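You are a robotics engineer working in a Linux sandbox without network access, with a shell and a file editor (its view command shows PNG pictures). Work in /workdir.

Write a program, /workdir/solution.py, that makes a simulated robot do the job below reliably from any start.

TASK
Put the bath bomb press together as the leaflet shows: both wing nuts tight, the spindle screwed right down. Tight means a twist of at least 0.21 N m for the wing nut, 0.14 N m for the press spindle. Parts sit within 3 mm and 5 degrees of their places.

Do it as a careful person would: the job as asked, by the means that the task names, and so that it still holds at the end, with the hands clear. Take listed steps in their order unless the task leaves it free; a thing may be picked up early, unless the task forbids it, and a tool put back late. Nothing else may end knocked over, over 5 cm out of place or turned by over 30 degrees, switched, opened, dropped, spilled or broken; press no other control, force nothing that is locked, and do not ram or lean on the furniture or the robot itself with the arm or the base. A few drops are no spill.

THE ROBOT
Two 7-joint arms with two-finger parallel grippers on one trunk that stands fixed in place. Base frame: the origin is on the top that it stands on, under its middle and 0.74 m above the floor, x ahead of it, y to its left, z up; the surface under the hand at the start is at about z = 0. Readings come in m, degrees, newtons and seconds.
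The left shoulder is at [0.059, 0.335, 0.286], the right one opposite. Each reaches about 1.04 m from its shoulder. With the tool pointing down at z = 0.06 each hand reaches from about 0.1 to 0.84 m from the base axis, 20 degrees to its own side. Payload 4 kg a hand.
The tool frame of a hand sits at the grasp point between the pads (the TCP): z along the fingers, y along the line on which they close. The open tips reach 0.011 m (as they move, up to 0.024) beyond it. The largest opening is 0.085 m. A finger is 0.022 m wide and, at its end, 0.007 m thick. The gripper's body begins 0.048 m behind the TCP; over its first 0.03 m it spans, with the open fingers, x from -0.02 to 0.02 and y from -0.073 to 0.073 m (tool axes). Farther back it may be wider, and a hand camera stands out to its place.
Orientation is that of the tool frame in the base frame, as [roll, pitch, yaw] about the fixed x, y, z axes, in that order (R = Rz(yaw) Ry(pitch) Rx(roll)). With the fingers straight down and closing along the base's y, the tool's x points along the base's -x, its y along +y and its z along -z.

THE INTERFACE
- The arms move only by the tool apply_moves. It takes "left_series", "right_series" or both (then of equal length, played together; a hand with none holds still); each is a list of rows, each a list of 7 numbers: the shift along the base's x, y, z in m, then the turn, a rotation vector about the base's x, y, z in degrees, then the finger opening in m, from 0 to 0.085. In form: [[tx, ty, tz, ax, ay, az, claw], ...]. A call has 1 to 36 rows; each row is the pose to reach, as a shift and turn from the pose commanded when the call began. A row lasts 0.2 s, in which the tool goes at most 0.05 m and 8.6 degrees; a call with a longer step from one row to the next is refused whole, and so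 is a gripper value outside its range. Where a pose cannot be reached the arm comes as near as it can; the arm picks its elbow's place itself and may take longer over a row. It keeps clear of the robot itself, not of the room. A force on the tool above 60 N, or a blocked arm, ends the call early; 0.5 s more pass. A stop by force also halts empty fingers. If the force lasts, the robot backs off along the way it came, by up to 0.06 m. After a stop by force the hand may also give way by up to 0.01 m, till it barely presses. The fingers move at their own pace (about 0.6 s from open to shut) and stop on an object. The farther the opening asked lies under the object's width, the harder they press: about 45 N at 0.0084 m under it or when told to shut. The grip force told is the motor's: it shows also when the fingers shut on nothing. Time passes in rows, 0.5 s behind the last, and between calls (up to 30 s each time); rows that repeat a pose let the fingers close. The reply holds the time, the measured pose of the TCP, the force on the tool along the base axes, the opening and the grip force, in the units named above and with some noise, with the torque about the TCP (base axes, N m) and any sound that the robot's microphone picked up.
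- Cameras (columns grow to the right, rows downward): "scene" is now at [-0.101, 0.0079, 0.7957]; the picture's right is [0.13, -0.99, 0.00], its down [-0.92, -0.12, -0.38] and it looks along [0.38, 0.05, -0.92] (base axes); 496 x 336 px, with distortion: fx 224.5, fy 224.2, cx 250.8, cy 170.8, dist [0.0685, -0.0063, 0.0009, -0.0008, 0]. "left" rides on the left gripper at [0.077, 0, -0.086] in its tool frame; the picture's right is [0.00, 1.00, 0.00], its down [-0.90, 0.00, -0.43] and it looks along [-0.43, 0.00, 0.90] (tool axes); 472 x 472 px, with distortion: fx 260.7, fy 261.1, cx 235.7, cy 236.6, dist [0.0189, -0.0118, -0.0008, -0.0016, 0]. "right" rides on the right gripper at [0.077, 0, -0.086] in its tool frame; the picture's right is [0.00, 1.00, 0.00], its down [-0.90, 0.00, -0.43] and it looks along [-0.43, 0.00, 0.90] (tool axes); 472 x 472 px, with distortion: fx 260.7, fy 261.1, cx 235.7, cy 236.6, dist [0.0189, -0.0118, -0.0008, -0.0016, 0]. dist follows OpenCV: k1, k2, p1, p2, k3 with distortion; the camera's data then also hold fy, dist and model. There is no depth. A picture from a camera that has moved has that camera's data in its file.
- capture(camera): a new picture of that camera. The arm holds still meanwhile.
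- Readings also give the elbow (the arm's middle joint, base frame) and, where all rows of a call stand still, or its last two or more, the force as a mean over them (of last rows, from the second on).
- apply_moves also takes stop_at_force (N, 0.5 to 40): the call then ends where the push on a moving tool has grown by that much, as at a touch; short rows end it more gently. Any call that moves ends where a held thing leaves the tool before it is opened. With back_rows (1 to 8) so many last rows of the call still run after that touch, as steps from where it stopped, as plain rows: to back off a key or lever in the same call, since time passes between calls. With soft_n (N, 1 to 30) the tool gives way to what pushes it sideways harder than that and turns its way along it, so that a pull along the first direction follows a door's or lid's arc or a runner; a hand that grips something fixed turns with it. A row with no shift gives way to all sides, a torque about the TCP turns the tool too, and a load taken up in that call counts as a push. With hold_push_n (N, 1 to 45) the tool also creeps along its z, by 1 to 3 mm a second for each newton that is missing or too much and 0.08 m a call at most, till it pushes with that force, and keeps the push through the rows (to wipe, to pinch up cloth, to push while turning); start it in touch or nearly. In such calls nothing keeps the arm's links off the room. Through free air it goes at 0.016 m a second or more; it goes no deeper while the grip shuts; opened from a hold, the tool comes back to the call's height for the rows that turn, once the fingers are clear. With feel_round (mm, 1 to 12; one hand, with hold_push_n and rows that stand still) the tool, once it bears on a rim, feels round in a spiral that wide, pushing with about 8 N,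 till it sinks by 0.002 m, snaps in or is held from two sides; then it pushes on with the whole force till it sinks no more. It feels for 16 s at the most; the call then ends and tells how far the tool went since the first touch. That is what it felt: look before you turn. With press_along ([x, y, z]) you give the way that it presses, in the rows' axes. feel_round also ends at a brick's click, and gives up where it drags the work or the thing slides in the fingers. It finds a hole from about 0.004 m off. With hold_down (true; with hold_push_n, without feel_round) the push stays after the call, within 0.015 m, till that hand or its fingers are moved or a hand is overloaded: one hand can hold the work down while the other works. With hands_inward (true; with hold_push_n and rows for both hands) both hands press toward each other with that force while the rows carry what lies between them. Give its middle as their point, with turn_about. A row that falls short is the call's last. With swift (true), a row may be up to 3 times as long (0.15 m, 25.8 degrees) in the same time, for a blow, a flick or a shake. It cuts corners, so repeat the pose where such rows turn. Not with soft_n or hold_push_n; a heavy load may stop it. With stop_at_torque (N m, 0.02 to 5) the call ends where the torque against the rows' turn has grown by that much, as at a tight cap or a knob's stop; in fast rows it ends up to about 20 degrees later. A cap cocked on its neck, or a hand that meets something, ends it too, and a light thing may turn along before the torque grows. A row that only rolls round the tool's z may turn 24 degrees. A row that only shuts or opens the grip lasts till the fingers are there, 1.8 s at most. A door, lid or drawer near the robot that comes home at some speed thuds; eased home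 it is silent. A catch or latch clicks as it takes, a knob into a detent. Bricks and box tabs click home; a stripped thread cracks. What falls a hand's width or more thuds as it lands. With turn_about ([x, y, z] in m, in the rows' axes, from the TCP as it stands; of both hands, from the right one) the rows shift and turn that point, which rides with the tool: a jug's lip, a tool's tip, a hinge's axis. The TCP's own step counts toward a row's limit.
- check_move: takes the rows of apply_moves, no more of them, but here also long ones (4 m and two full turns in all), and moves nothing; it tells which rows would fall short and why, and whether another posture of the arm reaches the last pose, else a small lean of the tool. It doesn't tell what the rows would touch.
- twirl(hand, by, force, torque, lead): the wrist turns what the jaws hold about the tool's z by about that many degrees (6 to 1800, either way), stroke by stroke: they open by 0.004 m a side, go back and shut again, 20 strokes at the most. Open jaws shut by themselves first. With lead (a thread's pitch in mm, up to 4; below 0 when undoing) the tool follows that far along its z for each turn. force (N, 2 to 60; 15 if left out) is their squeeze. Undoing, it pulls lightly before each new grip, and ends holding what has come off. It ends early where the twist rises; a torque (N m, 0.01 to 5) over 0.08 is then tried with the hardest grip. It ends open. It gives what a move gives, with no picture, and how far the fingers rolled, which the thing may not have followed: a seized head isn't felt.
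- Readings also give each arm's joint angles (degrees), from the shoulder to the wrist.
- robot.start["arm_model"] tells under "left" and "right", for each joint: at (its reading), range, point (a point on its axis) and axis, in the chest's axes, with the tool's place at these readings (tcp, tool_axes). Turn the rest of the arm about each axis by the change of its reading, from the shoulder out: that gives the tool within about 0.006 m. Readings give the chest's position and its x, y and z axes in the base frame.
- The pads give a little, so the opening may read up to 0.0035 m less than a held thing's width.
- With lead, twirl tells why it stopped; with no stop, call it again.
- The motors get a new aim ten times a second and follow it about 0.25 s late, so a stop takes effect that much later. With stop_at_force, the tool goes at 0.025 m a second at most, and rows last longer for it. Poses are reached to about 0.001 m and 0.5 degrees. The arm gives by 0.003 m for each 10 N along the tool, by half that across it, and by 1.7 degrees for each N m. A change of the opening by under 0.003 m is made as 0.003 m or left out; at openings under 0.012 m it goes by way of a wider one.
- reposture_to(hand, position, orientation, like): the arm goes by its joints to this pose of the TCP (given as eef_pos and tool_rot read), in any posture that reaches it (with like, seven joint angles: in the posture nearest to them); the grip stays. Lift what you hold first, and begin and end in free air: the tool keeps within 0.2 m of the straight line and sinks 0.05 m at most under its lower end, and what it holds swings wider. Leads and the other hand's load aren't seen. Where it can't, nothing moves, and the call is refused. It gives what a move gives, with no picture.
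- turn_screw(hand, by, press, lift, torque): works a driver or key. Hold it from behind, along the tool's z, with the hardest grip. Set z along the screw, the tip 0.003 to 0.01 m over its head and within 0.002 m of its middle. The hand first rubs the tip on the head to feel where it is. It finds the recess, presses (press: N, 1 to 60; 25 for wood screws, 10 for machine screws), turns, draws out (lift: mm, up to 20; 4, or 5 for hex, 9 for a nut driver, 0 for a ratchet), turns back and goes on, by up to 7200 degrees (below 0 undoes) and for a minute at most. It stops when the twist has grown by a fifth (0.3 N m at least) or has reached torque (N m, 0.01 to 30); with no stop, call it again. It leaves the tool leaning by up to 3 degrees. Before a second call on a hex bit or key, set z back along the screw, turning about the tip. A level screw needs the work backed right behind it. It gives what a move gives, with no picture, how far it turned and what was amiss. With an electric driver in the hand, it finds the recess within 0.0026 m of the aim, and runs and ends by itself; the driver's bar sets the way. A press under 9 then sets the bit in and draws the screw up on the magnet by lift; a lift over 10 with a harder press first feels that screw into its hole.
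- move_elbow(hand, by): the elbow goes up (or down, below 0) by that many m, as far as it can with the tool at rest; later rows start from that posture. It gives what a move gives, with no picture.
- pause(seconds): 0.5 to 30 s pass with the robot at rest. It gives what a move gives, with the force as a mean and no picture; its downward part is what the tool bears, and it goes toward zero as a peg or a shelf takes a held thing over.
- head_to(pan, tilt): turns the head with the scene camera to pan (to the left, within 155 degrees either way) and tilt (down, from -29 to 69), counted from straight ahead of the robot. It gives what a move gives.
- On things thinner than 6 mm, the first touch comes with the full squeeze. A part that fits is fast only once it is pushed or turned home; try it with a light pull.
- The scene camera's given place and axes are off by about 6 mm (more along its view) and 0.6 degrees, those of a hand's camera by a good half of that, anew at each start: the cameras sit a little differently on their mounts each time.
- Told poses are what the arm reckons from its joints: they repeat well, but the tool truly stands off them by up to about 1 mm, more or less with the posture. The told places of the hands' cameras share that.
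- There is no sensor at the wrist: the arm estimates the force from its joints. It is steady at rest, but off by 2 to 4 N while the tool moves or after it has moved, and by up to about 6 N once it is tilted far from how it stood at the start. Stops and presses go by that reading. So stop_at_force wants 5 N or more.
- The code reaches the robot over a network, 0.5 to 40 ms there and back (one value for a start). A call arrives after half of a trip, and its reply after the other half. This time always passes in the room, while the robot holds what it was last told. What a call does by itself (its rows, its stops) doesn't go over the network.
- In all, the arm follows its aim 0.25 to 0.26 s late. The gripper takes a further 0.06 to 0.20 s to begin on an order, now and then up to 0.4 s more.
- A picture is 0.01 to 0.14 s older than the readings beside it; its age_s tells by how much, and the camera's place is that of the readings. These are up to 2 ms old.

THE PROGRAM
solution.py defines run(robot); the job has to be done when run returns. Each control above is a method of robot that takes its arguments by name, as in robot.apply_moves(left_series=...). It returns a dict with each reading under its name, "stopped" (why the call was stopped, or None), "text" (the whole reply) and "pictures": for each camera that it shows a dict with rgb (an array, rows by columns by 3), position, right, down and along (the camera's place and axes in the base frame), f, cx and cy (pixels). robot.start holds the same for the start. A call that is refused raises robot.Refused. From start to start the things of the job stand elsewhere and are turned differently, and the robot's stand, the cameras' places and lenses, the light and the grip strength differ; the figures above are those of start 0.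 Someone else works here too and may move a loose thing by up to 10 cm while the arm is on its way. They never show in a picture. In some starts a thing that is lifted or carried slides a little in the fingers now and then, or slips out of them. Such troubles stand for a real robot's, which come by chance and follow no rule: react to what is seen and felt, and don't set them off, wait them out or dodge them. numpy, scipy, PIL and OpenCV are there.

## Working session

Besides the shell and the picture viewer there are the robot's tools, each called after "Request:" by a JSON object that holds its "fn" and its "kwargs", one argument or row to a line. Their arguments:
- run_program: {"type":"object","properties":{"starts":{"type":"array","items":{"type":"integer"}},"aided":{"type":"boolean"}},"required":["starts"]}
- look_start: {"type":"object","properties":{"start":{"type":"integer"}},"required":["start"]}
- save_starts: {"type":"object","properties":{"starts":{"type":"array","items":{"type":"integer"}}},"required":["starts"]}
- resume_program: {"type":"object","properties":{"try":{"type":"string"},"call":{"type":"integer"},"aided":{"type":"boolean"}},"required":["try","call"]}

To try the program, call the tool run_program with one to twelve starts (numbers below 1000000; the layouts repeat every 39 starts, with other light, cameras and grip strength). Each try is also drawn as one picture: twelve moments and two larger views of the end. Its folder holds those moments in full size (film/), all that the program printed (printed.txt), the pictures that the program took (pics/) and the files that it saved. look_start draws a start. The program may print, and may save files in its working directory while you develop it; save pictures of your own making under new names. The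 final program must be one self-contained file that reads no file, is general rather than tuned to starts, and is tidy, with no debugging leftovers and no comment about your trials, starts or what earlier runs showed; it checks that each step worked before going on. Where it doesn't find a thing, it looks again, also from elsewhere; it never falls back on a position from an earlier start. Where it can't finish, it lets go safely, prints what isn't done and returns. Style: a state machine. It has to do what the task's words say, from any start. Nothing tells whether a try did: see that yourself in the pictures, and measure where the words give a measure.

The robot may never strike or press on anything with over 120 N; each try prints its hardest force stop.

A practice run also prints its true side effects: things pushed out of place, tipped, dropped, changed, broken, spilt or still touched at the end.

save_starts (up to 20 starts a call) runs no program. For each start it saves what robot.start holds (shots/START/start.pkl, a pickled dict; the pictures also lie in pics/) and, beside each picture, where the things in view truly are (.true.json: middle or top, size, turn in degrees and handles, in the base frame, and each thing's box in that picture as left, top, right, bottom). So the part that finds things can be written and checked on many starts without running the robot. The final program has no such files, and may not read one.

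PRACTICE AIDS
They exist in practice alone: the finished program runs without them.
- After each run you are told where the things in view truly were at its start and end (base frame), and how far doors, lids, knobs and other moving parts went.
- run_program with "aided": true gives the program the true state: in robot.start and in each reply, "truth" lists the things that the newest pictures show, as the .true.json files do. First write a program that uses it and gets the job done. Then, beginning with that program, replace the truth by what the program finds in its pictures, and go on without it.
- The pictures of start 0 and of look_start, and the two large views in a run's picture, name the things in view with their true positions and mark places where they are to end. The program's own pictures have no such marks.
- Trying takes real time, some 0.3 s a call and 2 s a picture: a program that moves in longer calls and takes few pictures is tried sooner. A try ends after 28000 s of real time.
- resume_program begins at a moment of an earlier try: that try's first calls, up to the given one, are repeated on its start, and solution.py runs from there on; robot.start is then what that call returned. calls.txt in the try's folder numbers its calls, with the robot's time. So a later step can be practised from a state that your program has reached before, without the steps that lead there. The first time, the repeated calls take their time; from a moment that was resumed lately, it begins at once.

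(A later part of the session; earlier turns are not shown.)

```bash
cd /workdir && cat src/40_things.py src/45_parts.py src/50_arm.py
```

```text
# ---------------------------------------------------------------- the things of the job

def drum(radius, low, high, x=0.0, y=0.0, spacing=3.0):
    """The edges of a cylinder."""
    return np.concatenate([rim(radius, low, x, y, spacing), rim(radius, high, x, y, spacing),
                           flanks(radius, low, high, x, y, spacing)])


def patch(xs, ys, z):
    return [(x, y, z) for x in xs for y in ys]


POSTS = (-70.0, 70.0)
PLATE_TOP, PIN_TOP, SHOULDER, BAR_TOP, STUD_TOP = 16.0, 43.0, 142.0, 156.0, 169.0
BOARD_TOP, RAIL_TOP, BLOCK_TOP, PEG_TOP = 8.0, 20.0, 42.0, 36.0
BLOCK, SPRING_PEGS, NUT_PEGS = (65.0, 63.0), ((0.0, 45.0), (-75.0, 45.0)), ((-85.0, 63.0), (-20.0, 63.0))

BASE = Shape(
    [box((-95, 95), (-55, 55), (0, PLATE_TOP - 1)), cylinder(4, PLATE_TOP, PIN_TOP),
     *(cylinder(6, PLATE_TOP, SHOULDER, x) for x in POSTS),
     *(cylinder(3, SHOULDER, STUD_TOP, x) for x in POSTS)],
    [oblong(95, 55, PLATE_TOP - 1), flanks(4, 19, 39, spacing=2),
     *(flanks(5.9, 20, 139, x, spacing=5) for x in POSTS), *(rim(5.6, SHOULDER - 0.2, x) for x in POSTS),
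     *(flanks(2.9, 146, 166, x, spacing=1.5) for x in POSTS)],
    "teal", patch((-85, -40, 40, 85), (-44, -20, 20, 44), PLATE_TOP))

BOARD_MARKS = patch((-110, -55, 0, 55, 110), (-80, 0, 80), BOARD_TOP)
DIE_BOARD = Shape(
    [box((-120, 120), (-90, 90), (0, BOARD_TOP)), *(cylinder(5, BOARD_TOP, PEG_TOP, *at) for at in SPRING_PEGS)],
    [oblong(120, 90, BOARD_TOP, spacing=8)], "wood", BOARD_MARKS)
BAR_BOARD = Shape(
    [box((-120, 120), (-90, 90), (0, BOARD_TOP)),
     *(box((x - 5, x + 5), (-87, 32), (BOARD_TOP, RAIL_TOP)) for x in (-45, 45)),
     *(cylinder(2.5, BOARD_TOP, 17, *at) for at in NUT_PEGS),
     box((BLOCK[0] - 18, BLOCK[0] + 18), (BLOCK[1] - 18, BLOCK[1] + 18), (BOARD_TOP, BLOCK_TOP))],
    [oblong(120, 90, BOARD_TOP, spacing=10), oblong(18, 18, BLOCK_TOP, *BLOCK, spacing=3),
     rim(6.8, BLOCK_TOP, *BLOCK, spacing=1.5)], "wood", BOARD_MARKS)

BLOCK_FACE = Shape(BAR_BOARD.solids[-1:], [oblong(18, 18, BLOCK_TOP, *BLOCK, spacing=2), rim(6.8, BLOCK_TOP, *BLOCK, 1.2)],
                   "wood", patch((BLOCK[0] - 12, BLOCK[0] + 12), (BLOCK[1] - 12, BLOCK[1] + 12), BLOCK_TOP))

SHEET = pose((0, -97, 0), turn(X * 60.5))
LEAFLET = Shape(
    [box((-210, 210), (0, 303), (-6, 0)).at(SHEET), box((-210, 210), (45, 97), (0, 250))],
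    [stroke(carry(SHEET, corners), 8) for corners in (
        [(-210, 100, 0), (-210, 3, 0), (210, 3, 0), (210, 100, 0)],
        [(106, 25, 0), (198, 25, 0), (198, 77, 0), (106, 77, 0), (106, 25, 0)])],
    "teal", carry(SHEET, patch((115, 135, 170, 190), (32, 70), 0) + patch((-168, -135, -68, -35, 28, 72), (30,), 0)
                  + patch((-170, -70, 30, 130), (120,), 0)))

RING = Shape([cylinder(29, 0, 14, bore=5.2)], [drum(28.6, 0, 14), rim(5.4, 14, spacing=1.5)],
             "dark", np.r_[circle(14, 13, 5), circle(24, 13, 10)])
LOWER_DIE = Shape([cylinder(24, 0, 38)], [rim(23.8, 0), flanks(23.9, 0, 37), rim(22, 38, spacing=1.5), rim(24, 37.3)],
                  "steel", np.r_[circle(9, 38, 4), circle(19, 38, 8)])
SLEEVE = Shape([cylinder(28, 0, 62, bore=25)], [drum(27.9, 0, 62), rim(25.3, 62), rim(25.3, 0)],
               "yellow", np.r_[circle(26, 31, 10), circle(26, 54, 10)])
UPPER_DIE = Shape([cylinder(24, 0, 29), cylinder(9, 29, 48)],
                  [drum(23.9, 0, 29), rim(8.8, 47.5, spacing=1.3), flanks(9, 31, 46, spacing=1.3)],
                  "steel", np.r_[circle(4, 48, 3), circle(17, 29, 8)])
SPRING = Shape([cylinder(9.7, 0, 102, bore=7.5)],
               [flanks(9.4, 2, 100, spacing=2.5), rim(9.6, 1.2, spacing=2), rim(9.6, 100.8, spacing=1.5)],
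               "wire", [(6 * math.cos(z), 6 * math.sin(z), z) for z in range(12, 99, 4)])
PLATEN = Shape([box((-85, 85), (-20, 20), (0, 8))],
               [oblong(85, 19.9, 8), oblong(85, 19.9, 0, spacing=10), *(rim(6.65, 8, x, spacing=1.5) for x in POSTS)],
               "steel", patch((-55, -28, 0, 28, 55), (-12, 12), 8))
CROSS_BAR = Shape([box((-85, 85), (-15, 15), (0, 14)), cylinder(12, 14, 18)],
                  [oblong(85, 14.9, 14), oblong(85, 14.9, 0, spacing=10), rim(12, 17.8, spacing=2),
                   rim(6.25, 18, spacing=1.5), *(rim(3.4, 14, x, spacing=1.1) for x in POSTS)],
                  "teal", patch((-80, -55, -40, -25, 25, 40, 55, 80), (-7, 7), 11))

HUB, WING_TIPS = 9.4, ((-16.6, 0, 14.5), (16.6, 0, 14.5))
WING = [(7, 2.7), (11.5, 5), (14.5, 8), (16.3, 11.5), (16.6, 14.5), (16, 17.5), (14.3, 19.3), (12, 19.6),
        (9.7, 18.3), (8.2, 14.7), (6.3, 9.5)]
WING_NUT = Shape(
    [cylinder(7, 0, HUB),
     *(box((-3.6, 3.6), (-1.5, 1.5), (-7.5, 7.5)).at(pose((side * 11.4, 0, 11.7), turn(Y * side * 18)))
       for side in (-1, 1))],
    [drum(7, 0, HUB, spacing=1.5), rim(3, HUB),
     *(stroke([(side * x, y, z) for x, z in WING], 1.8) for side in (-1, 1) for y in (-1.3, 1.3))],
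    "brass", [(side * x, 0, z) for x, z in ((3, 3), (4, 7), (10, 7), (12, 11), (13, 16)) for side in (-1, 1)])

LOBES = circle(19, 0, 6)[:, :2]
STAR = [(21.3 + 2.7 * math.cos(6 * a)) * np.array([math.cos(a), math.sin(a)]) for a in np.radians(range(0, 361, 6))]
SPINDLE = Shape(
    [cylinder(5.8, 0, 60), cylinder(10, 32, 37), cylinder(18.4, 60, 76), *(cylinder(4.6, 60, 76, *at) for at in LOBES)],
    [flanks(5.6, 4, 31, spacing=2), rim(4, 0), drum(10, 32, 37), flanks(6, 38, 59, spacing=2),
     *(stroke([(*at, z) for at in STAR]) for z in (60.3, 75.7)), *(flanks(5, 61, 75, *at) for at in LOBES)],
    "dark", np.r_[circle(8, 70, 3), circle(17, 69, 6)])
class Grip(typing.NamedTuple):
    """The pads take a part on both sides of a point of its axis."""
    height: float
    width: float
    yaws: tuple
    depth: float  # how far the fingertips reach past that point
    spare: float  # and how much of that may be given up

    def tool(self, yaw, pitch):
        """The tool's pose in the part's frame."""
        return (pose(Z * self.height, turn(Z * yaw) @ turn(Y * pitch) @ pointing_down(0))
                @ pose(Z * (self.depth - tip_reach(self.width))))


class Thread(typing.NamedTuple):
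    start: float  # the height of the part's foot where the thread takes
    pitch: float
    opening: float  # that lets the fingers pass round the part
    tight: float  # N m; the job asks for that much at least


class Kind(typing.NamedTuple):
    """A kind of part and how it goes into the press; heights are of its foot over the base's."""
    shape: Shape
    grips: tuple
    entry: float  # where it first meets the press
    seat: float
    period: int = 0  # the turn after which it looks the same, 0 if it is round
    flips: bool = False  # whether it is the same upside down
    usual: tuple = ((0, 0),)  # tilt and roll of the ways in which it is likely to lie
    fallen: tuple = ()  # and of those after a fall
    floors: tuple = (0.0, BOARD_TOP)
    drop: float = 0.0  # how far above its seat it is let go
    guide: str = None  # the part that it has to be lined up with, if not the base
    thread: Thread = None


ALL_ROUND = tuple(range(0, 360, 20))
ON_AN_EDGE = ((0, 0), (13, 0))
KINDS = {
    "riser ring": Kind(RING, (Grip(7, 58, ALL_ROUND, 5, 6),), PIN_TOP, 16, flips=True,
                       usual=ON_AN_EDGE, fallen=((30, 0), (90, 0))),
    "lower die": Kind(LOWER_DIE, (Grip(21, 48, ALL_ROUND, 13, 7),), PIN_TOP, 30,
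                      usual=ON_AN_EDGE, fallen=((90, 0), (180, 0))),
    "sleeve": Kind(SLEEVE, (Grip(44, 56, ALL_ROUND, 15, 9),), 68, 30, flips=True,
                   usual=ON_AN_EDGE, fallen=((90, 0),), guide="lower die"),
    "upper die": Kind(UPPER_DIE, (Grip(40, 18, ALL_ROUND, 8.5, 6), Grip(16, 48, ALL_ROUND, 10, 6)), 92, 68,
                      usual=ON_AN_EDGE, fallen=((90, 0), (130, 0), (180, 0)), guide="sleeve"),
    "spring": Kind(SPRING, (Grip(84, 20, ALL_ROUND, 12, 6),), STUD_TOP, 16, flips=True, fallen=((90, 0),), drop=17),
    "platen": Kind(PLATEN, (Grip(4, 40, (0, 180), 10, 10),), STUD_TOP, 118, 180, flips=True,
                   floors=(RAIL_TOP, 0.0)),
    "cross bar": Kind(CROSS_BAR, (Grip(7, 30, (0, 180), 11, 9),), STUD_TOP, SHOULDER, 180,
                      floors=(RAIL_TOP, 0.0)),
    "wing nut": Kind(WING_NUT, (Grip(5, 14, (0, 180), 3, 2),), STUD_TOP, BAR_TOP, 180,
                     usual=((0, 0), (90, 0), (90, 15), (90, -15), (116, 0)), thread=Thread(162, 1, 44, 0.21)),
    "spindle": Kind(SPINDLE, (Grip(68, 41, tuple(range(0, 360, 60)), 13, 9),
                              Grip(68, 48, tuple(range(30, 360, 60)), 13, 8)),
                    160, 128, 60, usual=((0, 0), (90, 0), (76, 0)), fallen=((180, 0), (90, 30), (76, 30)),
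                    guide="cross bar", thread=Thread(158, 4, 64, 0.14))}

# The leaflet's steps: the part and its place along the base.
STEPS = (("riser ring", 0.0), ("lower die", 0.0), ("sleeve", 0.0), ("upper die", 0.0),
         *(("spring", x) for x in POSTS), ("platen", 0.0), ("cross bar", 0.0),
         *(("wing nut", x) for x in POSTS), ("spindle", 0.0))


def rests(shape, ways, floors, period):
    """Poses in which a shape rests on the floors, turned in steps that the search can tell apart."""
    step = np.clip(400 / np.abs(shape.skin[:, :2]).max(), 3.0, 15.0)
    poses = []
    for tilt, roll in ways:
        lying = spun(X * tilt) @ spun(Z * roll)
        low = carry(lying, shape.skin)[:, 2].min()
        yaws = np.arange(0, 360, 45 if 0 < tilt < 45 else min(step, 10)) if tilt % 180 else np.arange(0, period or 1, step)
        poses += [shifted(spun(Z * yaw) @ lying, Z * (floor - low)) for yaw in yaws for floor in floors]
    return poses
# ---------------------------------------------------------------- moving an arm

JOINT_SLACK = 3.0


class Setback(Exception):
    """A step did not go as it should; the state machine looks again and retries."""


def rows_of(poses, start, opening):
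    """Rows for the poses; their turns go on past a half turn without a jump."""
    rows, last = [], np.zeros(3)
    for p in poses:
        vector = turn_of(p[:3, :3] @ start[:3, :3].T)
        last = min(vector, vector - 360 * unit(vector), key=lambda v: np.linalg.norm(v - last))
        rows.append([*((p[:3, 3] - start[:3, 3]) / 1000).tolist(), *last.tolist(), opening / 1000])
    return rows


def paced(corners, step):
    """The way through the corners as rows no longer than step."""
    fine = [p for pair in itertools.pairwise(corners) for p in line(*pair, step / 4, 2.0)]
    kept = [corners[0]]
    for here, after in itertools.pairwise(fine):
        distance, swing = apart(after, kept[-1])
        if distance > step or swing > 8.0:
            kept.append(here)
    return [*kept[1:], corners[-1]]


class Arm:
    def __init__(self, rig, side):
        self.rig, self.side = rig, side
        start = rig.robot.start
        chest = pose(1000 * np.array(start["chest position"]), np.array(start["chest axes"]).T)
        self.chain = Chain(start["arm_model"][side], chest)
        self.outward = 1.0 if side == "left" else -1.0
        self.home = pose((300, self.outward * 540, 330), pointing_down(self.outward * 50))
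        self.opening = FULL_OPENING
        self.mount = self.white = None

    def reading(self, name):
        return np.array(self.rig.readings[f"{self.side}_{name}"], float)

    @property
    def pose(self):
        axes = Rotation.from_euler("xyz", self.reading("tool_rot"), degrees=True).as_matrix()
        return pose(1000 * self.reading("eef_pos"), axes)

    @property
    def width(self):
        return 1000 * float(self.reading("gripper_width"))

    @property
    def twist(self):
        return float(self.reading("ft_torque")[2])

    @property
    def solids(self):
        tool, elbow = self.pose, 1000 * self.reading("elbow")
        wrist = tool[:3, 3] - self.chain.hand * tool[:3, 2]
        hand = [solid.at(tool) for solid in finger_solids(self.width) + BODY_SOLIDS]
        return [*hand, rod(wrist, elbow, 55), rod(elbow, self.chain.shoulder, 55)]

    def snap(self):
        return self.rig.robot.capture(camera=self.side)["pictures"][self.side], self.pose, self.width

    def calibrate(self, snaps):
        """Learns the camera's place and colour cast from pictures taken with the fingers open."""
        pictures = [picture for picture, _, _ in snaps]
        self.mount, seen = true_mount(pictures, inverse(snaps[0][1]) @ told_camera(pictures[0]))
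        self.white = np.median([white_of(picture) for picture in pictures], 0)
        return seen > 0.5

    def view(self, snap=None):
        picture, tool, width = snap or self.snap()
        blinds = [solid.at(tool) for solid in finger_solids(width) + BODY_SOLIDS[:2]]
        return View(picture, tool @ self.mount, self.white, blinds)

    def play(self, poses, **options):
        """Goes through the poses, one a row; tells why it stopped, if it did."""
        aim = self.pose
        while poses:
            rows = rows_of(poses[:36], aim, self.opening)
            stopped = self.rig.call("apply_moves", **{self.side + "_series": rows}, **options)
            if stopped:
                return stopped
            aim, poses = poses[:36][-1], poses[36:]
        return None

    def move(self, goal, step=20.0, **options):
        return self.play(line(self.pose, goal, step), **options)

    def feel(self, goal, step, force, near=3.0):
        """Goes toward the goal until something stands firmly in the way; tells how far it is short."""
        for _ in range(4):
            start = self.pose
            stopped = self.play(line(start, goal, step), stop_at_force=force)
            if not stopped or apart(self.pose, goal)[0] < near or apart(self.pose, start)[0] < 2:
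                break
        return apart(self.pose, goal)[0]

    def settle(self, goal, weights=(1, 1, 0.3)):
        """Takes up the error that a move leaves; the joints move in small jerks, so it may take a few goes."""
        for _ in range(4):
            error = (self.pose - goal)[:3, 3]
            if np.linalg.norm(error * weights) < 0.4 and apart(self.pose, goal)[1] < 0.5:
                return
            self.play(line(self.pose, goal, 8.0))

    def set_opening(self, opening):
        self.opening = float(np.clip(opening, 0, FULL_OPENING))
        self.play([self.pose])

    def can_play(self, poses):
        every = math.ceil(len(poses) / 36)
        rows = rows_of(poses[::-1][::every][::-1], self.pose, self.opening)
        try:
            reply = self.rig.robot.check_move(**{self.side + "_series": rows})
        except self.rig.robot.Refused:
            return False
        return "short" not in reply["text"]

    def slack(self, tools, solids=()):
        """The degrees that the joints have to spare on the way through the poses; below 0 if none."""
        least, last = 90.0, None
        for tool in tools:
            solved = self.chain.solve(tool)
            if solved is None or (last is not None and np.abs(solved[0] - last).max() > 120):
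                return -1.0
            last, elbow, wrist = solved
            least = min(least, self.chain.slack(last) - JOINT_SLACK)
            if least < 0 or clearance(np.linspace(elbow, wrist, 8), solids, 70) < 60:
                return -1.0
        return least

    def effort(self, a, b):
        """The most that a joint has to turn between two poses."""
        solved = [self.chain.solve(p) for p in (a, b)]
        return np.abs(solved[0][0] - solved[1][0]).max() if all(solved) else 360.0

    def swings(self, goal):
        """The turns about the vertical that take the hand to the goal within its last joint's range."""
        start = self.pose
        bearings = [math.degrees(math.atan2(*(p[:3, 3] - self.chain.hand * p[:3, 2] - self.chain.shoulder)[1::-1]))
                    for p in (start, goal)]
        joint_now, last_joint = (-self.chain.signs[6] * joints[6]
                                 for joints in (self.reading("joint angles"), self.chain.solve(goal)[0]))
        likely = wrap(bearings[1] - bearings[0]) + last_joint - joint_now
        swing = likely + wrap(lean_and_yaw(goal)[1] - lean_and_yaw(start)[1] - likely)
        return [swing] if abs(last_joint) < 135 else [swing, swing - math.copysign(360, last_joint)]

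    def routes(self, goal, swing, solids, load):
        """Clear ways to the goal, lowest first: up, across (at need turning over the table's middle) and down."""
        opening = max(self.opening, self.width)

        def gap(tool):
            hand = hand_gap(tool, opening, solids)
            return hand if load is None else min(hand, clearance(carry(tool, load), solids, 25) + 8)

        start = self.pose
        (lean, yaw), (last_lean, _) = lean_and_yaw(start), lean_and_yaw(goal)
        shares = np.linspace(0, 1, 2 + int((abs(swing) + np.linalg.norm(last_lean - lean)) / 20))
        axes = [turn(lean + share * (last_lean - lean)) @ pointing_down(yaw + share * swing) for share in shares]
        margin = min(18.0, gap(start) - 1.5, gap(goal) - 1.5)
        heights = np.arange(min(start[2, 3], goal[2, 3]), 460, 30)
        for by_the_middle, height in itertools.product((False, True), heights):
            a, b = (p[:3, 3] + Z * max(0, height - p[2, 3]) for p in (start, goal))
            across = [pose(a + share * (b - a), r) for share, r in zip(shares, axes)]
            if by_the_middle:
                middle = (340, np.clip(a[1] + b[1], -400, 400) / 3, height)
                across = [across[0], *(pose(middle, r) for r in axes), across[-1]]
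            corners = [start, *across, goal]
            way = paced(corners, 14.0)
            ends = [min(apart(p, start)[0], apart(p, goal)[0]) for p in way]
            if (all(gap(p) >= min(18.0, max(margin, end / 6)) for p, end in zip(way, ends))
                    and all(map(self.chain.solve, way))):
                yield corners

    def travel(self, goal, solids, then=(), load=None):
        """Goes round the solids to the goal, in a posture that also serves the poses after it."""
        if self.chain.solve(goal) is None:
            raise Setback(f"the {self.side} arm cannot reach its goal")
        choices = (itertools.islice(self.routes(goal, swing, solids, load), 0, 9, 2) for swing in self.swings(goal))
        for corners in itertools.chain.from_iterable(choices):
            way = paced(corners, 40.0 if load is None else 28.0)
            if self.can_play([*way, *then]):
                self.play(way)
                break
        else:
            self.detour(goal, solids, then, load)
        distance, swing = apart(self.pose, goal)
        if distance > 5 or swing > 3:
            raise Setback(f"the {self.side} arm did not arrive")
        sag = self.chain.solve(goal)[1][2] - 1000 * self.reading("elbow")[2]
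        if sag > 15:
            self.rig.call("move_elbow", hand=self.side, by=sag / 1000)

    def detour(self, goal, solids, then, load):
        """Changes the posture high above the work, then comes down to the goal."""
        a, b = (shifted(p, Z * max(0, 360 - p[2, 3])) for p in (self.pose, goal))
        solved = self.chain.solve(b)
        if solved is None or self.move(a):
            return
        angles = Rotation.from_matrix(b[:3, :3]).as_euler("xyz", degrees=True)
        self.rig.call("reposture_to", hand=self.side, position=(b[:3, 3] / 1000).tolist(),
                      orientation=angles.tolist(), like=solved[0].tolist())
        way = line(self.pose, goal, 28.0)
        if self.can_play([*way, *then]):
            self.play(way)


class Rig:
    """The robot, with its newest readings."""

    def __init__(self, robot):
        self.robot, self.readings = robot, robot.start
        self.arms = (Arm(self, "left"), Arm(self, "right"))

    def other(self, arm):
        return self.arms[arm is self.arms[0]]

    def call(self, name, **arguments):
        try:
            self.readings = getattr(self.robot, name)(**arguments)
        except self.robot.Refused as refusal:
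            raise Setback(f"{name} was refused: {refusal}") from refusal
        return self.readings["stopped"]
```

```bash
cd /workdir && cat src/60_scene.py src/34_search.py
```

```text
# ---------------------------------------------------------------- what stands where

TABLE = box((-1000, 2000), (-1500, 1500), (-100, 0))
TRUNK = [cylinder(48, 0, 110), cylinder(35, 110, 900), cylinder(52, 0, 340, 59, 335), cylinder(52, 0, 340, 59, -335)]
WORKSPACE = ((60, -600), (680, 700))

# How far a fit may stray from its start: three shifts, three turns.
FLAT = (6, 6, 0.05, 0.05, 0.05, 4)
LOOSE = (5, 5, 4, 8, 8, 10)

# How many pixels a fit looks round, pass by pass, in far and in close views.
FAR = (4, 3, 2, 1.5)
CLOSE = (8, 5, 3.5, 2.5, 1.5, 1.5)


class Thing:
    def __init__(self, name, shape, p=None):
        self.name, self.shape, self.pose = name, shape, p

    @property
    def solids(self):
        return [] if self.pose is None else self.shape.at(self.pose)

    @property
    def middle(self):
        return carry(self.pose, self.shape.middle)


class Part(Thing):
    def __init__(self, name):
        super().__init__(name, KINDS[name].shape)
        self.kind, self.in_press = KINDS[name], False

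    def squared(self, p):
        """Of the poses that look like p, the most upright; a round part's y comes to lie level."""
        if self.kind.flips and p[2, 2] < 0:
            p = p @ about(self.shape.middle, X * 180)
        if self.kind.period == 0 and tilt_of(p) > 0.1:
            p = p @ spun(Z * math.degrees(math.atan2(p[2, 1], p[2, 0])))
        return p

    def come_to_rest(self, p):
        """The part's pose once it is let go at p: from a slant it rocks upright."""
        p = self.squared(p)
        if tilt_of(p) > 35:
            return p
        return pose((*p[:2, 3], carry(p, self.shape.skin)[:, 2].min()), swing_onto(p[:3, 2], Z) @ p[:3, :3])


def best_of(judged):
    return max(judged, key=lambda j: j[0], default=(0.0, None))


class Scene:
    def __init__(self):
        self.table = Thing("table", None, pose())
        self.base, self.leaflet = Thing("base", BASE), Thing("leaflet", LEAFLET)
        self.bar_board, self.die_board = Thing("bar board", BAR_BOARD), Thing("die board", DIE_BOARD)
        self.parts = [Part(name) for name, _ in STEPS]

    def part(self, name):
        return next(part for part in self.parts if part.name == name)

    @property
    def wall(self):
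        """The leaflet stands at the back of the table; the arms keep out of the room behind it."""
        return box((540 if self.leaflet.pose is None else self.leaflet.middle[0] + 45, 2000), (-1500, 1500), (0, 1500))

    def standing(self, without=None):
        things = [self.base, self.leaflet, self.bar_board, self.die_board, *self.parts]
        return [*TRUNK, *(s for thing in things if thing is not without for s in thing.solids)]

    def solids(self, without=None):
        return [TABLE, self.wall, *self.standing(without)]

    def floors(self):
        """The level boxes on which a loose part may rest."""
        bar = self.part("cross bar")
        return [TABLE, *self.base.solids[:1], *self.bar_board.solids[:3], *self.die_board.solids[:1],
                *bar.solids[:bar.in_press]]

    def screens(self, thing, point=None, reach=240.0):
        """The solids near a thing that may hide it."""
        return [s for s in self.standing(thing) if s.distance(thing.middle if point is None else point) < reach]

    def put_base(self, p):
        """Sets the base's pose; what sits in the press goes with it."""
        for part in self.parts:
            if part.in_press:
                part.pose = p @ inverse(self.base.pose) @ part.pose
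        self.base.pose = p

    def taken(self, part):
        """The room that the other loose parts fill."""
        return [Solid(s.frame, s.half, s.is_round)
                for other in self.parts if other is not part and not other.in_press for s in other.solids]

    def plausible(self, part, p):
        """From 1 down to 0 for a loose part at a pose where it would float or stand in something else."""
        skin = carry(p, part.shape.skin)
        grounds = [TABLE, *(s for thing in (self.base, self.bar_board, self.die_board) for s in thing.solids[:1])]
        pressed = [s for other in self.parts if other.in_press for s in other.solids]
        room = clearance(carry(p, part.shape.middle)[None], self.taken(part) + pressed)
        value = ramp(clearance(skin, grounds), -9, -4) * (room > 2)
        if self.bar_board.pose is not None and self.die_board.pose is not None:
            value *= 0.3 + 0.7 * ramp(clearance(skin, [TABLE, *self.standing(part)], 8), 6, 2.5)
        return value

    def judge(self, thing, start, views, spread, reaches=FAR, axes=None):
        """Fits a thing; gives how well the views bear it out, and its pose."""
        others = self.screens(thing, carry(start, thing.shape.middle))
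        found = fit(thing.shape, start, views, spread, reaches, others, axes)
        merit = found.support * thing.shape.colour_match(found.pose, views, others)
        if isinstance(thing, Part) and not thing.in_press:
            merit *= self.plausible(thing, found.pose)
        return merit, found.pose

    def best(self, thing, guesses, views, spread, reaches=FAR):
        return best_of(self.judge(thing, guess, views, spread, reaches) for guess in guesses)

    def find_fixture(self, thing, search, poses, taken, least):
        merit, p = self.best(thing, search.guesses(thing.shape, poses, 4, taken), search.views, FLAT)
        return p if merit > least else None

    def find_base(self, search):
        p = self.find_fixture(self.base, search, rests(BASE, [(0, 0)], [0], 180), self.leaflet.solids, 0.2)
        if p is not None:
            turned = self.base.pose is not None and p[:3, 0] @ self.base.pose[:3, 0] < 0
            self.put_base(p @ spun(Z * 180 * turned))
        return p is not None

    def find_part(self, part, search, hunches=(), reaches=FAR, enough=0.22):
        """The merit and pose of the best match for a part, tried in its usual ways of lying first."""
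        kind, taken = part.kind, [*TRUNK, *self.leaflet.solids, *self.taken(part)]
        best = self.best(part, hunches, search.views, LOOSE, reaches)
        upper = [PLATE_TOP, *([BAR_TOP] if part.name == "wing nut" and self.part("cross bar").in_press else [])]
        for ways, floors in ((kind.usual, kind.floors), (kind.fallen, (0.0, BOARD_TOP)), (kind.usual + kind.fallen, upper)):
            guesses = [guess for way in ways for guess in search.guesses(
                kind.shape, rests(kind.shape, [way], floors, kind.period), 3, taken)]
            best = best_of([best, self.best(part, guesses, search.views, LOOSE, reaches)])
            if best[0] > enough:
                break
        return best

    def find_near(self, part, views):
        """The merit and pose of a part in close views, at or round its last place."""
        at, screens = part.middle[:2], [*TRUNK, *self.base.solids, *self.leaflet.solids]
        best = self.judge(part, part.pose, views, LOOSE, CLOSE)
        for reach, enough in ((12, 0.5), (130, 0.3)):
            if best[0] < enough:
                search = Search(views, at - reach, at + reach, screens)
                best = best_of([best, self.find_part(part, search, reaches=CLOSE, enough=0.3)])
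        if best[0] < 0.55:
            jolts = np.random.default_rng(0).normal(size=(16, 2, 3))
            starts = [shifted(about(carry(best[1], part.shape.middle), spin * 300 / part.shape.radius) @ best[1], 3 * shift)
                      for shift, spin in jolts]
            best = best_of([best, self.best(part, starts, views, LOOSE, CLOSE[1:])])
        return best[0], part.squared(self.rested(part, self.levelled(part, *best, views)))

    def levelled(self, part, merit, p, views):
        """A pose that stands or lies exactly level, if the views bear that out about as well as p."""
        tilt = 90 * round(tilt_of(p) / 90)
        if abs(tilt - tilt_of(p)) > 400 / (np.abs(part.shape.skin[:, :2]).max() + 15):
            return p
        hinge = unit(cross(Z, p[:3, 2] + 1e-6 * X))
        start = about(carry(p, part.shape.middle), hinge * (tilt - tilt_of(p))) @ p
        spread = (5, 5, 4, 0.05, 8 if tilt == 90 else 0.05, 10)
        level = self.judge(part, start, views, spread, (3, 2, 1.5), np.stack([hinge, cross(Z, hinge), Z], 1))
        return level[1] if level[0] > 0.85 * merit else p

    def rested(self, part, p):
        """Pictures tell a height less well than the floor on which a part rests does."""
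        gap = height_over(carry(p, part.shape.skin), self.floors())
        return shifted(p, -Z * gap) if -7 < gap < 2.5 and part.name != "spindle" else p

    @staticmethod
    def adopt(part, merit, p):
        part.pose = part.squared(p) if merit > 0.13 else None

    def find_springs(self, springs, search):
        """Looks on the pegs first, which also tells which way round their board lies."""
        boards = [] if self.die_board.pose is None else [self.die_board.pose @ spun(Z * yaw) for yaw in (0, 180)]
        pegs = [board @ pose((*at, BOARD_TOP)) for board in boards for at in SPRING_PEGS]
        for spring in springs:
            self.adopt(spring, *self.find_part(spring, search, pegs))
        feet = [spring.pose[:3, 3] for spring in springs if spring.pose is not None]
        self.die_board.pose = min(boards, default=None, key=lambda p: sum(
            clearance(foot[None], DIE_BOARD.at(p)[1:]) for foot in feet) - p[0, 1])

    def read(self, views, held=None):
        """Finds everything that is not in the press or the hand, the surest things first."""
        if self.leaflet.pose is None:
            facing = [spun(Z * yaw) for yaw in range(-120, -59, 2)]
            self.leaflet.pose = self.find_fixture(
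                self.leaflet, Search(views, (380, -300), (680, 420), TRUNK), facing, [], 0.1)
        search = Search(views, *WORKSPACE, TRUNK + self.leaflet.solids)
        self.find_base(search)
        loose = [part for part in self.parts if not part.in_press and part is not held]
        boards = (self.bar_board, self.die_board)
        before = [(thing.name, thing.pose) for thing in (*loose, *boards) if thing.pose is not None]
        for thing in (*loose, *boards):
            thing.pose = None
        for name in ("cross bar", "platen", "sleeve", "spindle", "riser ring", "upper die", "lower die", "wing nut"):
            for part in loose:
                if part.name == name:
                    self.adopt(part, *self.find_part(part, search, [p for was, p in before if was == name]))
        for board, period in zip(boards, (360, 180)):
            found = self.find_fixture(board, search, rests(board.shape, [(0, 0)], [0], period), self.bar_board.solids, 0.15)
            board.pose = dict(before).get(board.name) if found is None else found
        self.find_springs([part for part in loose if part.name == "spring"], search)
# ---------------------------------------------------------------- searching the table

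class Search:
    """What several views show on level planes over a stretch of the table.

    A thing's edges and colour agree between the views only on the planes where they truly lie.
    """

    CELL, LEVEL, BORDER = 2.0, 4.0, 20

    def __init__(self, views, low, high, screens):
        self.views, self.screens = views, screens
        self.corner = np.array(low, float) - self.CELL * self.BORDER
        coarse = np.ceil(((np.array(high) - low) / self.CELL + 2 * self.BORDER) / 4).astype(int)
        self.shape = tuple(4 * coarse)
        steps = [self.corner[k] + self.CELL * (4 * np.arange(coarse[k]) + 1.5) for k in (0, 1)]
        self.lattice = np.stack(np.meshgrid(*steps, [0.0], indexing="ij"), -1)[:, :, 0]
        self.planes = {}

    def plane(self, level, hue):
        """A hue on one plane; for no hue the edges, as a vector at twice their normal's angle."""
        if (level, hue) not in self.planes:
            total, weights = 0.0, 0.4
            points = self.lattice + Z * level * self.LEVEL
            for view in self.views:
                pixels = view.project(points)
                weight = view.free(pixels) * ramp(unit(view.eye - points)[..., 2], 0.55, 0.85)
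                for solid in self.screens:
                    weight[weight > 0] *= ~solid.hides(points[weight > 0], view.eye)
                pixels, weight = (cv2.resize(a.astype(np.float32), self.shape[::-1]) for a in (pixels, weight))
                image = cv2.remap(view.hue(hue) if hue else view.rgb, pixels, None, cv2.INTER_LINEAR)
                total = total + weight * (image if hue else self.edge_field(image))
                weights = weights + weight
            self.planes[level, hue] = np.round(127 * total / weights).astype(np.int8)
        return self.planes[level, hue]

    @staticmethod
    def edge_field(image):
        def mean(a):
            return cv2.transform(a, np.full((1, 3), 1 / 3))

        dx, dy = cv2.Sobel(image, -1, 0, 1, scale=0.25), cv2.Sobel(image, -1, 1, 0, scale=0.25)
        xx, yy, xy = mean(dx * dx), mean(dy * dy), mean(dx * dy)
        strength = xx + yy + (0.09 * (mean(image) + 0.25)) ** 2
        return np.stack([cv2.GaussianBlur(a / strength, (0, 0), 0.8) for a in (xx - yy, 2 * xy)])

    def gather(self, cells, points, hue):
        """The planes' values under the points, set off from each cell."""
        offsets = np.round(points[:, :2] / self.CELL).astype(int) @ [self.shape[1], 1]
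        for offset, height in zip(offsets, points[:, 2]):
            plane = self.plane(round(height / self.LEVEL), hue)
            yield plane.reshape(*plane.shape[:-2], -1).take(cells + offset, axis=-1, mode="clip")

    def likely_cells(self, shape, p):
        """Every other cell round which the shape's hue shows, and some edge."""
        marks = carry(p, shape.marks)
        level = round(marks[:, 2].mean() / self.LEVEL)
        spread = max(2.0, np.abs(marks[:, :2]).mean() / self.CELL)
        coloured = cv2.GaussianBlur(self.plane(level, shape.hue).astype(np.float32), (0, 0), spread)
        busy = cv2.GaussianBlur(np.hypot(*self.plane(level, None).astype(np.float32)), (0, 0), spread)
        likely = np.zeros(self.shape, bool)
        inner = (slice(self.BORDER, -self.BORDER, 2),) * 2
        likely[inner] = ((coloured > 6) & (busy > 4))[inner]
        return np.flatnonzero(likely)

    def guesses(self, shape, rests, count, taken):
        """The likeliest poses of a shape that rests in one of the ways, outside the taken solids."""
        centre = shape.marks.mean(0)
        rests = [shifted(p, -carry(p, centre) * [1, 1, 0]) for p in rests]
        cells = functools.reduce(np.union1d, (self.likely_cells(shape, p) for p in (rests[0], rests[-1])))
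        places = self.corner + self.CELL * np.stack(np.unravel_index(cells, self.shape), 1)
        for solid in taken:
            vacant = solid.distance(np.c_[places, np.full(len(cells), carry(rests[0], centre)[2])]) > 3
            cells, places = cells[vacant], places[vacant]
        best, which = np.zeros(len(cells)), np.zeros(len(cells), int)
        for index, p in enumerate(rests):
            points, tangents = shape.plan(p)
            double = 2 * np.arctan2(tangents[:, 1], tangents[:, 0])
            wanted = -np.stack([np.cos(double), np.sin(double)], 1).astype(np.float32)
            edges = sum(w @ values for w, values in zip(wanted, self.gather(cells, points, None)))
            colour = sum(v.astype(np.float32) for v in self.gather(cells, carry(p, shape.marks), shape.hue))
            score = np.maximum(edges / len(points) + 10, 0) * colour / len(shape.marks)
            which[score > best] = index
            best = np.maximum(best, score)
        found = []
        while len(found) < count and best.any():
            top = best.argmax()
            found.append(shifted(rests[which[top]], [*places[top], 0]))
            best[np.linalg.norm(places - places[top], axis=1) < 18] = 0
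        return found
```

```bash
cd /workdir && cat src/70_plans.py
```

```text
# ---------------------------------------------------------------- planning grasps

LEAST_GAP = 3.5
MOST_LEAN = 62.0
STANDOFF = 75.0
STROKE = 180  # how far a screw is turned from one grip to the next


class Site(typing.NamedTuple):
    """Where a part may be set down: poses in the frame of a thing, each with a cost."""
    anchor: Thing
    places: list
    costs: np.ndarray = 0.0
    depth: float = 0.0  # how far the part slides down into its place
    lean: float = MOST_LEAN  # how far the hand may lean there
    screwed: bool = False  # whether the hand has to turn the part there
    in_press: bool = False

    def least_costs(self, held):
        leans = np.degrees(np.arccos(np.clip(-np.array(self.places)[:, 2, :3] @ held[2, :3], -1, 1)))
        return self.costs + lean_cost(leans) + 100 * (leans > self.lean)


class Grasps(typing.NamedTuple):
    """Tool poses that take a part in the same way."""
    cost: float
    width: float
    spare: float  # how far the tool may be raised
    pose: np.ndarray  # the part's
    tools: list


class Plan(typing.NamedTuple):
    cost: float
    arm: Arm
    grasps: Grasps
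    tool: np.ndarray
    opening: float
    site: Site

    @property
    def held(self):
        return inverse(self.tool) @ self.grasps.pose


def backed(tool, distance):
    return tool @ pose(-Z * distance)


def lean_of(tool):
    return 180 - tilt_of(tool)


def lean_cost(lean):
    return lean / 6 + (lean / 30) ** 2


def set_on(shape, spot, lie):
    """The pose in which a shape, turned as lie, rests on a level spot with its middle over it."""
    return spot @ shifted(lie, -np.r_[carry(lie, shape.middle)[:2], carry(lie, shape.skin)[:, 2].min()])


def spins(p, step):
    return [p @ spun(Z * spin) for spin in np.arange(0, 360, step)]


def crowding(arm, tools, opening, solids):
    """A cost for how tight it is for the hand and the joints at the poses, the last the deepest."""
    slack = arm.slack(tools, solids)
    if slack < 0:
        return math.inf
    gap = 18.0
    for tool in (shifted(tools[-1], 10 * Z), *tools[:-1]):
        gap = hand_gap(tool, opening, solids, gap)
        if gap < LEAST_GAP:
            return math.inf
    if hand_gap(tools[-1], opening, solids, LEAST_GAP) < LEAST_GAP - 0.1:
        return math.inf
    return ((18 - gap) / 6) ** 2 + (max(0.0, 25 - slack) / 14) ** 2


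def berths(arm, held, width, site, solids, indifference=0.0):
    """The cost and index of each place of a site at which the hand has room, the cheapest first."""
    places = [site.anchor.pose @ place for place in site.places]
    tools, now = [place @ inverse(held) for place in places], arm.pose
    queue = [(cost + (3 - np.trace(tool[:3, :3] @ now[:3, :3].T)) / 7, index, False)
             for index, (cost, tool) in enumerate(zip(site.least_costs(held), tools))]
    heapq.heapify(queue)
    while queue:
        cost, index, checked = heapq.heappop(queue)
        if checked:
            yield cost + indifference, index
            continue
        tool = tools[index]
        above = shifted(tool, Z * (site.depth + 45))
        way = [above, shifted(tool, Z * (site.depth / 2 + 10)), backed(tool, 35), tool]
        if site.screwed:
            way = [*(about(places[index][:3, 3], -Z * by) @ tool for by in range(STROKE + 10, 0, -30)), above, tool]
        cost += crowding(arm, way, width + 10, solids) if lean_of(tool) < site.lean + 25 else math.inf
        if cost < math.inf:
            heapq.heappush(queue, (cost - indifference, index, True))


def pick_poses(part, p, grip, pitch):
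    """Tool poses that take a part at pose p from above or from a slant, with level fingers if it lies."""
    lying = 45 < tilt_of(p) < 135
    for yaw in (0, 180) if lying and not part.kind.period else grip.yaws:
        tool = p @ grip.tool(yaw, pitch)
        if abs(tool[2, 1]) < 0.45:
            if lying:
                level = swing_onto(tool[:3, 1], unit(tool[:3, 1] * [1, 1, 0]))
                lower = abs(tool[2, 1]) * grip.width / 2
                tool = shifted(about(carry(p, Z * grip.height), turn_of(level)) @ tool, -Z * lower)
            if lean_of(tool) < MOST_LEAN:
                yield tool


def pinches(tips, across, width):
    """The two upright tool poses whose fingertips close on a point along a direction."""
    yaw = math.degrees(math.atan2(across[1], across[0]))
    return [backed(pose(tips, pointing_down(yaw + side)), tip_reach(width)) for side in (90, -90)]


def is_lying_nut(name, p):
    return name == "wing nut" and tilt_of(p) > 45


def true_grasps(part):
    """Grasps that leave a part's fitting faces free."""
    if is_lying_nut(part.name, part.pose):
        a, b = carry(part.pose, WING_TIPS)
        width, upward = math.hypot(*(a - b)[:2]), unit(part.pose[:3, 2] * [1, 1, 0])
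        for cost, offset in enumerate((4.0, 1.0, 6.5, -4.0)):
            for tool in pinches(np.r_[(a + b)[:2] / 2, min(a[2], b[2]) - 5] + upward * offset, a - b, width):
                yield Grasps(cost, width, 3.0, part.pose, [tool])
        return
    poses = [part.pose]
    if part.kind.flips and tilt_of(part.pose) > 60:
        poses.append(part.pose @ about(part.shape.middle, X * 180))
    for p, (rank, grip), pitch in itertools.product(poses, enumerate(part.kind.grips), np.arange(-172.5, 181, 7.5)):
        tools = list(pick_poses(part, p, grip, pitch))
        if tools:
            yield Grasps(2 * rank + lean_cost(min(map(lean_of, tools))), grip.width, grip.spare, p, tools)


def hub_grasps(part):
    """Grasps on the two faces of a lying nut's hub, over its wings."""
    hub, upward = carry(part.pose, Z * HUB / 2), unit(part.pose[:3, 2] * [1, 1, 0])
    for offset in (0, 3.5, -3.5, 7, -7):
        yield Grasps(abs(offset) / 4, HUB, 4.5, part.pose, pinches(hub + cross(Z, upward) * offset - Z, upward, HUB))


def rough_grasps(part):
    """Grasps from above across any two facing sides of a part, good for moving it as it lies."""
    for yaw, offset in itertools.product(range(0, 180, 15), range(-30, 31, 5)):
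        frame = pose(part.middle, pointing_down(yaw)) @ pose(X * offset)
        points = carry(inverse(frame) @ part.pose, part.shape.skin)
        points = points[np.abs(points[:, 0]) < 11.5]
        if len(points) < len(part.shape.skin) / 12:
            continue
        low, high = points[:, 1].min(), points[:, 1].max()
        a, b = points[points[:, 1] < low + 1.2], points[points[:, 1] > high - 1.2]
        askew = np.maximum(np.maximum(a.min(0) - b.max(0), b.min(0) - a.max(0)), 0)[::2].max() / (high - low)
        on_edge = min(a[:, 0].max(), b[:, 0].max(), -a[:, 0].min(), -b[:, 0].min()) < -8
        if 8 < high - low < 66 and askew < 0.3 and not on_edge:
            tips = max(a[:, 2].min(), b[:, 2].min()) + 10
            for lean in (0, 12, -12):
                tool = backed(frame @ pose((0, (low + high) / 2, tips), turn(Y * lean)), tip_reach(high - low))
                yield Grasps(abs(offset) / 6 + 15 * askew + lean_cost(abs(lean)), high - low, 8, part.pose,
                             [tool, tool @ spun(Z * 180)])


def best_pick(arm, shape, grasps, solids):
    """Of tool poses round a part, the one with the most room: its cost, itself and the opening."""
    best, own = (math.inf, None, None), shape.at(grasps.pose)
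    for tool in sorted(grasps.tools, key=lambda tool: apart(tool, arm.pose)[1]):
        least, raised = apart(tool, arm.pose)[1] / 400, 0.0
        if least >= best[0] or arm.slack([tool]) < 0:
            continue
        while raised <= grasps.spare:
            lack = LEAST_GAP - min(hand_gap(shifted(tool, Z * raised), grasps.width, solids, LEAST_GAP),
                                   hand_gap(shifted(tool, Z * raised), grasps.width + 5.5, own, LEAST_GAP + 1) - 0.6)
            if lack < 0.05:
                break
            raised += max(lack, 0.2)
        else:
            continue
        tool = shifted(tool, Z * raised)
        way = [shifted(tool, 60 * Z), backed(tool, STANDOFF), backed(tool, 40), tool]
        for extra, room in ((0.0, 16), (1.5, 9), (4.0, 5.5)):
            cost = least + extra + 6 * raised / grasps.spare
            if cost < best[0]:
                cost += crowding(arm, way, grasps.width + room, solids)
                best = min(best, (cost, tool, grasps.width + room), key=lambda b: b[0])
    return best


def plan_grasp(arms, part, choices, site, solids):
    """The cheapest of the grasps that also lets the part be set down at the site; or None."""
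    options = []
    for grasps in choices:
        at_site = min(site.least_costs(inverse(tool) @ grasps.pose).min() for tool in grasps.tools[:3])
        for arm in arms if at_site < 100 else ():
            far = max(0.0, np.linalg.norm((part.middle - arm.chain.shoulder)[:2]) - 400) / 80
            options.append((grasps.cost + far, at_site, arm, grasps))
    best = Plan(math.inf, *[None] * 5)
    for least, at_site, arm, grasps in sorted(options, key=lambda option: option[0] + option[1]):
        if least + at_site + 2 >= best.cost:
            break
        cost, tool, opening = best_pick(arm, part.shape, grasps, solids)
        if least + cost + at_site + 1 < best.cost:
            cost += next(berths(arm, inverse(tool) @ grasps.pose, grasps.width, site, solids, 2.0), [math.inf])[0]
            best = min(best, Plan(least + cost, arm, grasps, tool, opening, site), key=lambda plan: plan.cost)
    return best if best.cost < 100 else None


def plan_push(arms, part, solids):
    """An arm and two poses between which its shut fingers shove a part to where it has more room; or None."""
    skin, options = carry(part.pose, part.shape.skin), []
    upright = [solid for solid in solids if solid.bounds[5] > skin[:, 2].min() + 2.5]
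    for yaw, length in itertools.product(range(0, 360, 20), (25, 45)):
        way = turn(Z * yaw) @ X
        gaps = [clearance(skin + way * length * share, upright) for share in (0, 0.3, 0.6, 1)]
        if min(gaps[1:]) >= min(gaps[0], 2) and gaps[-1] > 8:
            options.append((length / 5 - gaps[-1], yaw, length, way))
    for _, yaw, length, way in sorted(options, key=lambda option: option[0]):
        ahead, aside = (skin - part.middle) @ way, (skin - part.middle) @ cross(Z, way)
        for height in np.arange(skin[:, 2].min() + 2, skin[:, 2].max() - 3):
            touched = (np.abs(aside) < 9) & (skin[:, 2] > height + 2)
            if not touched.any():
                break
            tips = part.middle * [1, 1, 0] + Z * height + way * (ahead[touched].min() - 7.5)
            for arm, spin, lean in itertools.product(arms, (90, -90), (0, 15, -15)):
                tool = backed(pose(tips, pointing_down(yaw + spin) @ turn(Y * lean)), tip_reach(0) + abs(lean) / 5)
                start, end = shifted(tool, -way * 5), shifted(tool, way * length)
                way_in = [shifted(start, 70 * Z), start]
                if (min(hand_gap(p, 0, solids) for p in (start, tool, end)) >= LEAST_GAP + 1
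                        and crowding(arm, way_in, 0, solids + part.solids) < math.inf and arm.slack([start, end]) >= 0):
                    return arm, start, end
    return None


def plan_drag(arms, scene):
    """If the base stands too near the robot for a hand to turn over its posts: an arm and two poses
    between which it draws the base clear by its pin. Otherwise None."""
    base, solids = scene.base.pose, scene.solids(scene.base)
    posts, skin = carry(base, [(x, 0, BAR_TOP) for x in POSTS]), carry(base, BASE.skin)
    nut = KINDS["wing nut"]
    held = inverse(nut.grips[0].tool(0, 0))
    if all(any(next(berths(arm, held, 34, press_site(scene, nut, x), solids), None) for arm in arms) for x in POSTS):
        return None
    shifts = [shift for length in (15, 25, 33, 40) for shift in circle(length, 0, 24)
              if min(clearance(skin + shift * share, scene.standing(scene.base)) for share in (0.5, 1)) > 2]
    shifts.sort(key=lambda shift: np.linalg.norm(shift) / 20 - clearance(posts + shift, TRUNK, 125))
    holds = [tool for across in circle(1, 0, 24)[:12] for tool in pinches(carry(base, Z * 23), across, 8)]
    for shift in shifts[:8]:
        options = [(crowding(arm, [backed(start, 100), start], 30, solids + scene.base.solids)
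                    + crowding(arm, [shifted(start, shift)], 30, solids), arm, start) for arm in arms for start in holds]
        cost, arm, start = min(options, key=lambda option: option[0])
        if cost < math.inf:
            return arm, start, shifted(start, shift)
    return None


def in_sight(arm, tool, point, solids):
    eye = carry(tool, arm.mount[:3, 3])
    return clearance(np.linspace(eye, point + 30 * unit(eye - point), 20), solids, 8) > 5


def lookouts(arm, point, solids):
    """Poses from which the hand's camera sees a point, each from another side."""
    options, sights = [], []
    for yaw, lean, distance in itertools.product(range(0, 360, 30), (0, 20, -20, 40, -40), (85, 125, 180)):
        tool = backed(pose(point, pointing_down(yaw) @ turn(Y * lean)), distance)
        options.append((distance / 30 + abs(lean) / 15, tool))

    def serves(tool):
        sight = unit(carry(tool, arm.mount[:3, 3]) - point)
        return (all(sight @ other < 0.87 for other in sights) and arm.slack([tool], solids) > 3
                and hand_gap(tool, FULL_OPENING, solids) > 20 and in_sight(arm, tool, point, solids))

    while True:
        options.sort(key=lambda option: option[0] + arm.effort(arm.pose, option[1]) / 90)
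        tool = next((tool for _, tool in options if serves(tool)), None)
        if tool is None:
            return
        sights.append(unit(carry(tool, arm.mount[:3, 3]) - point))
        yield tool


def vantage(arm, tool, point, opening, solids, load=None):
    """A pose from which the camera sees a point from another side than it does from the given one."""
    for lift, swing in itertools.product((0, 40, 90, 150), (65, -65, 40, -40, 100, -100)):
        p = shifted(about(point, Z * swing) @ tool, Z * lift)
        if (arm.slack([p, tool], solids) >= 0 and hand_gap(p, opening, solids) >= 15
                and in_sight(arm, p, point, solids) and (load is None or clearance(carry(p, load), solids) > 10)):
            return p
    return shifted(tool, 70 * Z)


def free_spots(scene, part, near, arm):
    """Places on the bare table between the boards' ends, with room round them and in easy reach."""
    across = [thing.middle[1] for thing in (scene.bar_board, scene.base, scene.die_board) if thing.pose is not None]
    grid = np.stack(np.meshgrid(np.arange(160, 540, 20), np.arange(min(across) - 170, max(across) + 140, 20), [4.0]),
                    -1).reshape(-1, 3)
    room = np.min([solid.distance(grid) for solid in [*scene.standing(part), scene.wall]], 0)
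    reach = np.linalg.norm((grid - arm.chain.shoulder)[:, :2], axis=1)
    merit = np.minimum(room, 70) - np.linalg.norm(grid - near, axis=1) / 8 - np.maximum(320 - reach, 0)
    merit[(room < part.shape.radius + 14) | (reach < 285) | (reach > 600)] = -math.inf
    spots = []
    while len(spots) < 3 and merit.max() > -math.inf:
        spots.append(grid[merit.argmax()] * [1, 1, 0])
        merit[np.linalg.norm(grid - spots[-1], axis=1) < 80] = -math.inf
    return spots


# ---------------------------------------------------------------- where parts are set down

def press_site(scene, kind, x):
    """A part's place in the press; for a screw, where its thread starts."""
    height = kind.thread.start if kind.thread else kind.seat + kind.drop
    site = Site(scene.base, spins(pose((x, 0, height)), kind.period or 20), depth=kind.entry - height, in_press=True)
    if kind.thread:
        return site._replace(places=spins(pose((x, 0, height)), 15), lean=4, screwed=True)
    return site


def thread_site(part):
    """For a part that is on its thread already: where the strokes may begin, its present turn lying within them."""
    return Site(part, [spun(Z * spin) for spin in range(0, STROKE - 15, 15)], lean=8, screwed=True, in_press=True)


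def stand_site(scene, part):
    """Where a lying spindle or nut is stood up, to be taken anew from above.

    The spindle goes into its block. A nut goes onto the cross bar, where the hand can lie level;
    set down at a slant, it rocks upright.
    """
    if part.name == "wing nut":
        ways = [(set_on(WING_NUT, spot, spun(X * slant)), (slant / 9) ** 2)
                for x in (-37, -30, 30, 37) for spot in spins(pose((x, 0, BAR_TOP)), 15)
                for slant in (0, 12, -12, 24, -24)]
        return Site(scene.base, [place for place, _ in ways], np.array([cost for _, cost in ways]), lean=98)
    if scene.bar_board.pose is None:
        return None
    return Site(scene.bar_board, spins(pose((*BLOCK, BLOCK_TOP - 32)), 20), depth=32)


def table_site(scene, part, p, spots):
    """Where a part at pose p is laid clear: upright or as it lies; a nut flat, what is upside down on its side."""
    lies = [(pose(axes=p[:3, :3]), 40 if tilt_of(p) > 150 else 8)]
    if is_lying_nut(part.name, p):
        lies = [(lie, 0) for lie in spins(spun(X * 87), 180)]
    elif tilt_of(p) > 150:
        lies += [(lie, 0) for lie in spins(spun(X * 90), 30)]
    elif part.name != "spindle":
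        lies.append((pose(), 0))
    ways = [(set_on(part.shape, turned, lie), cost + np.linalg.norm(spot - p[:3, 3]) / 60)
            for spot in spots for turned in spins(pose(spot), 30) for lie, cost in lies]
    return Site(scene.table, [place for place, _ in ways], np.array([cost for _, cost in ways])) if ways else None
```

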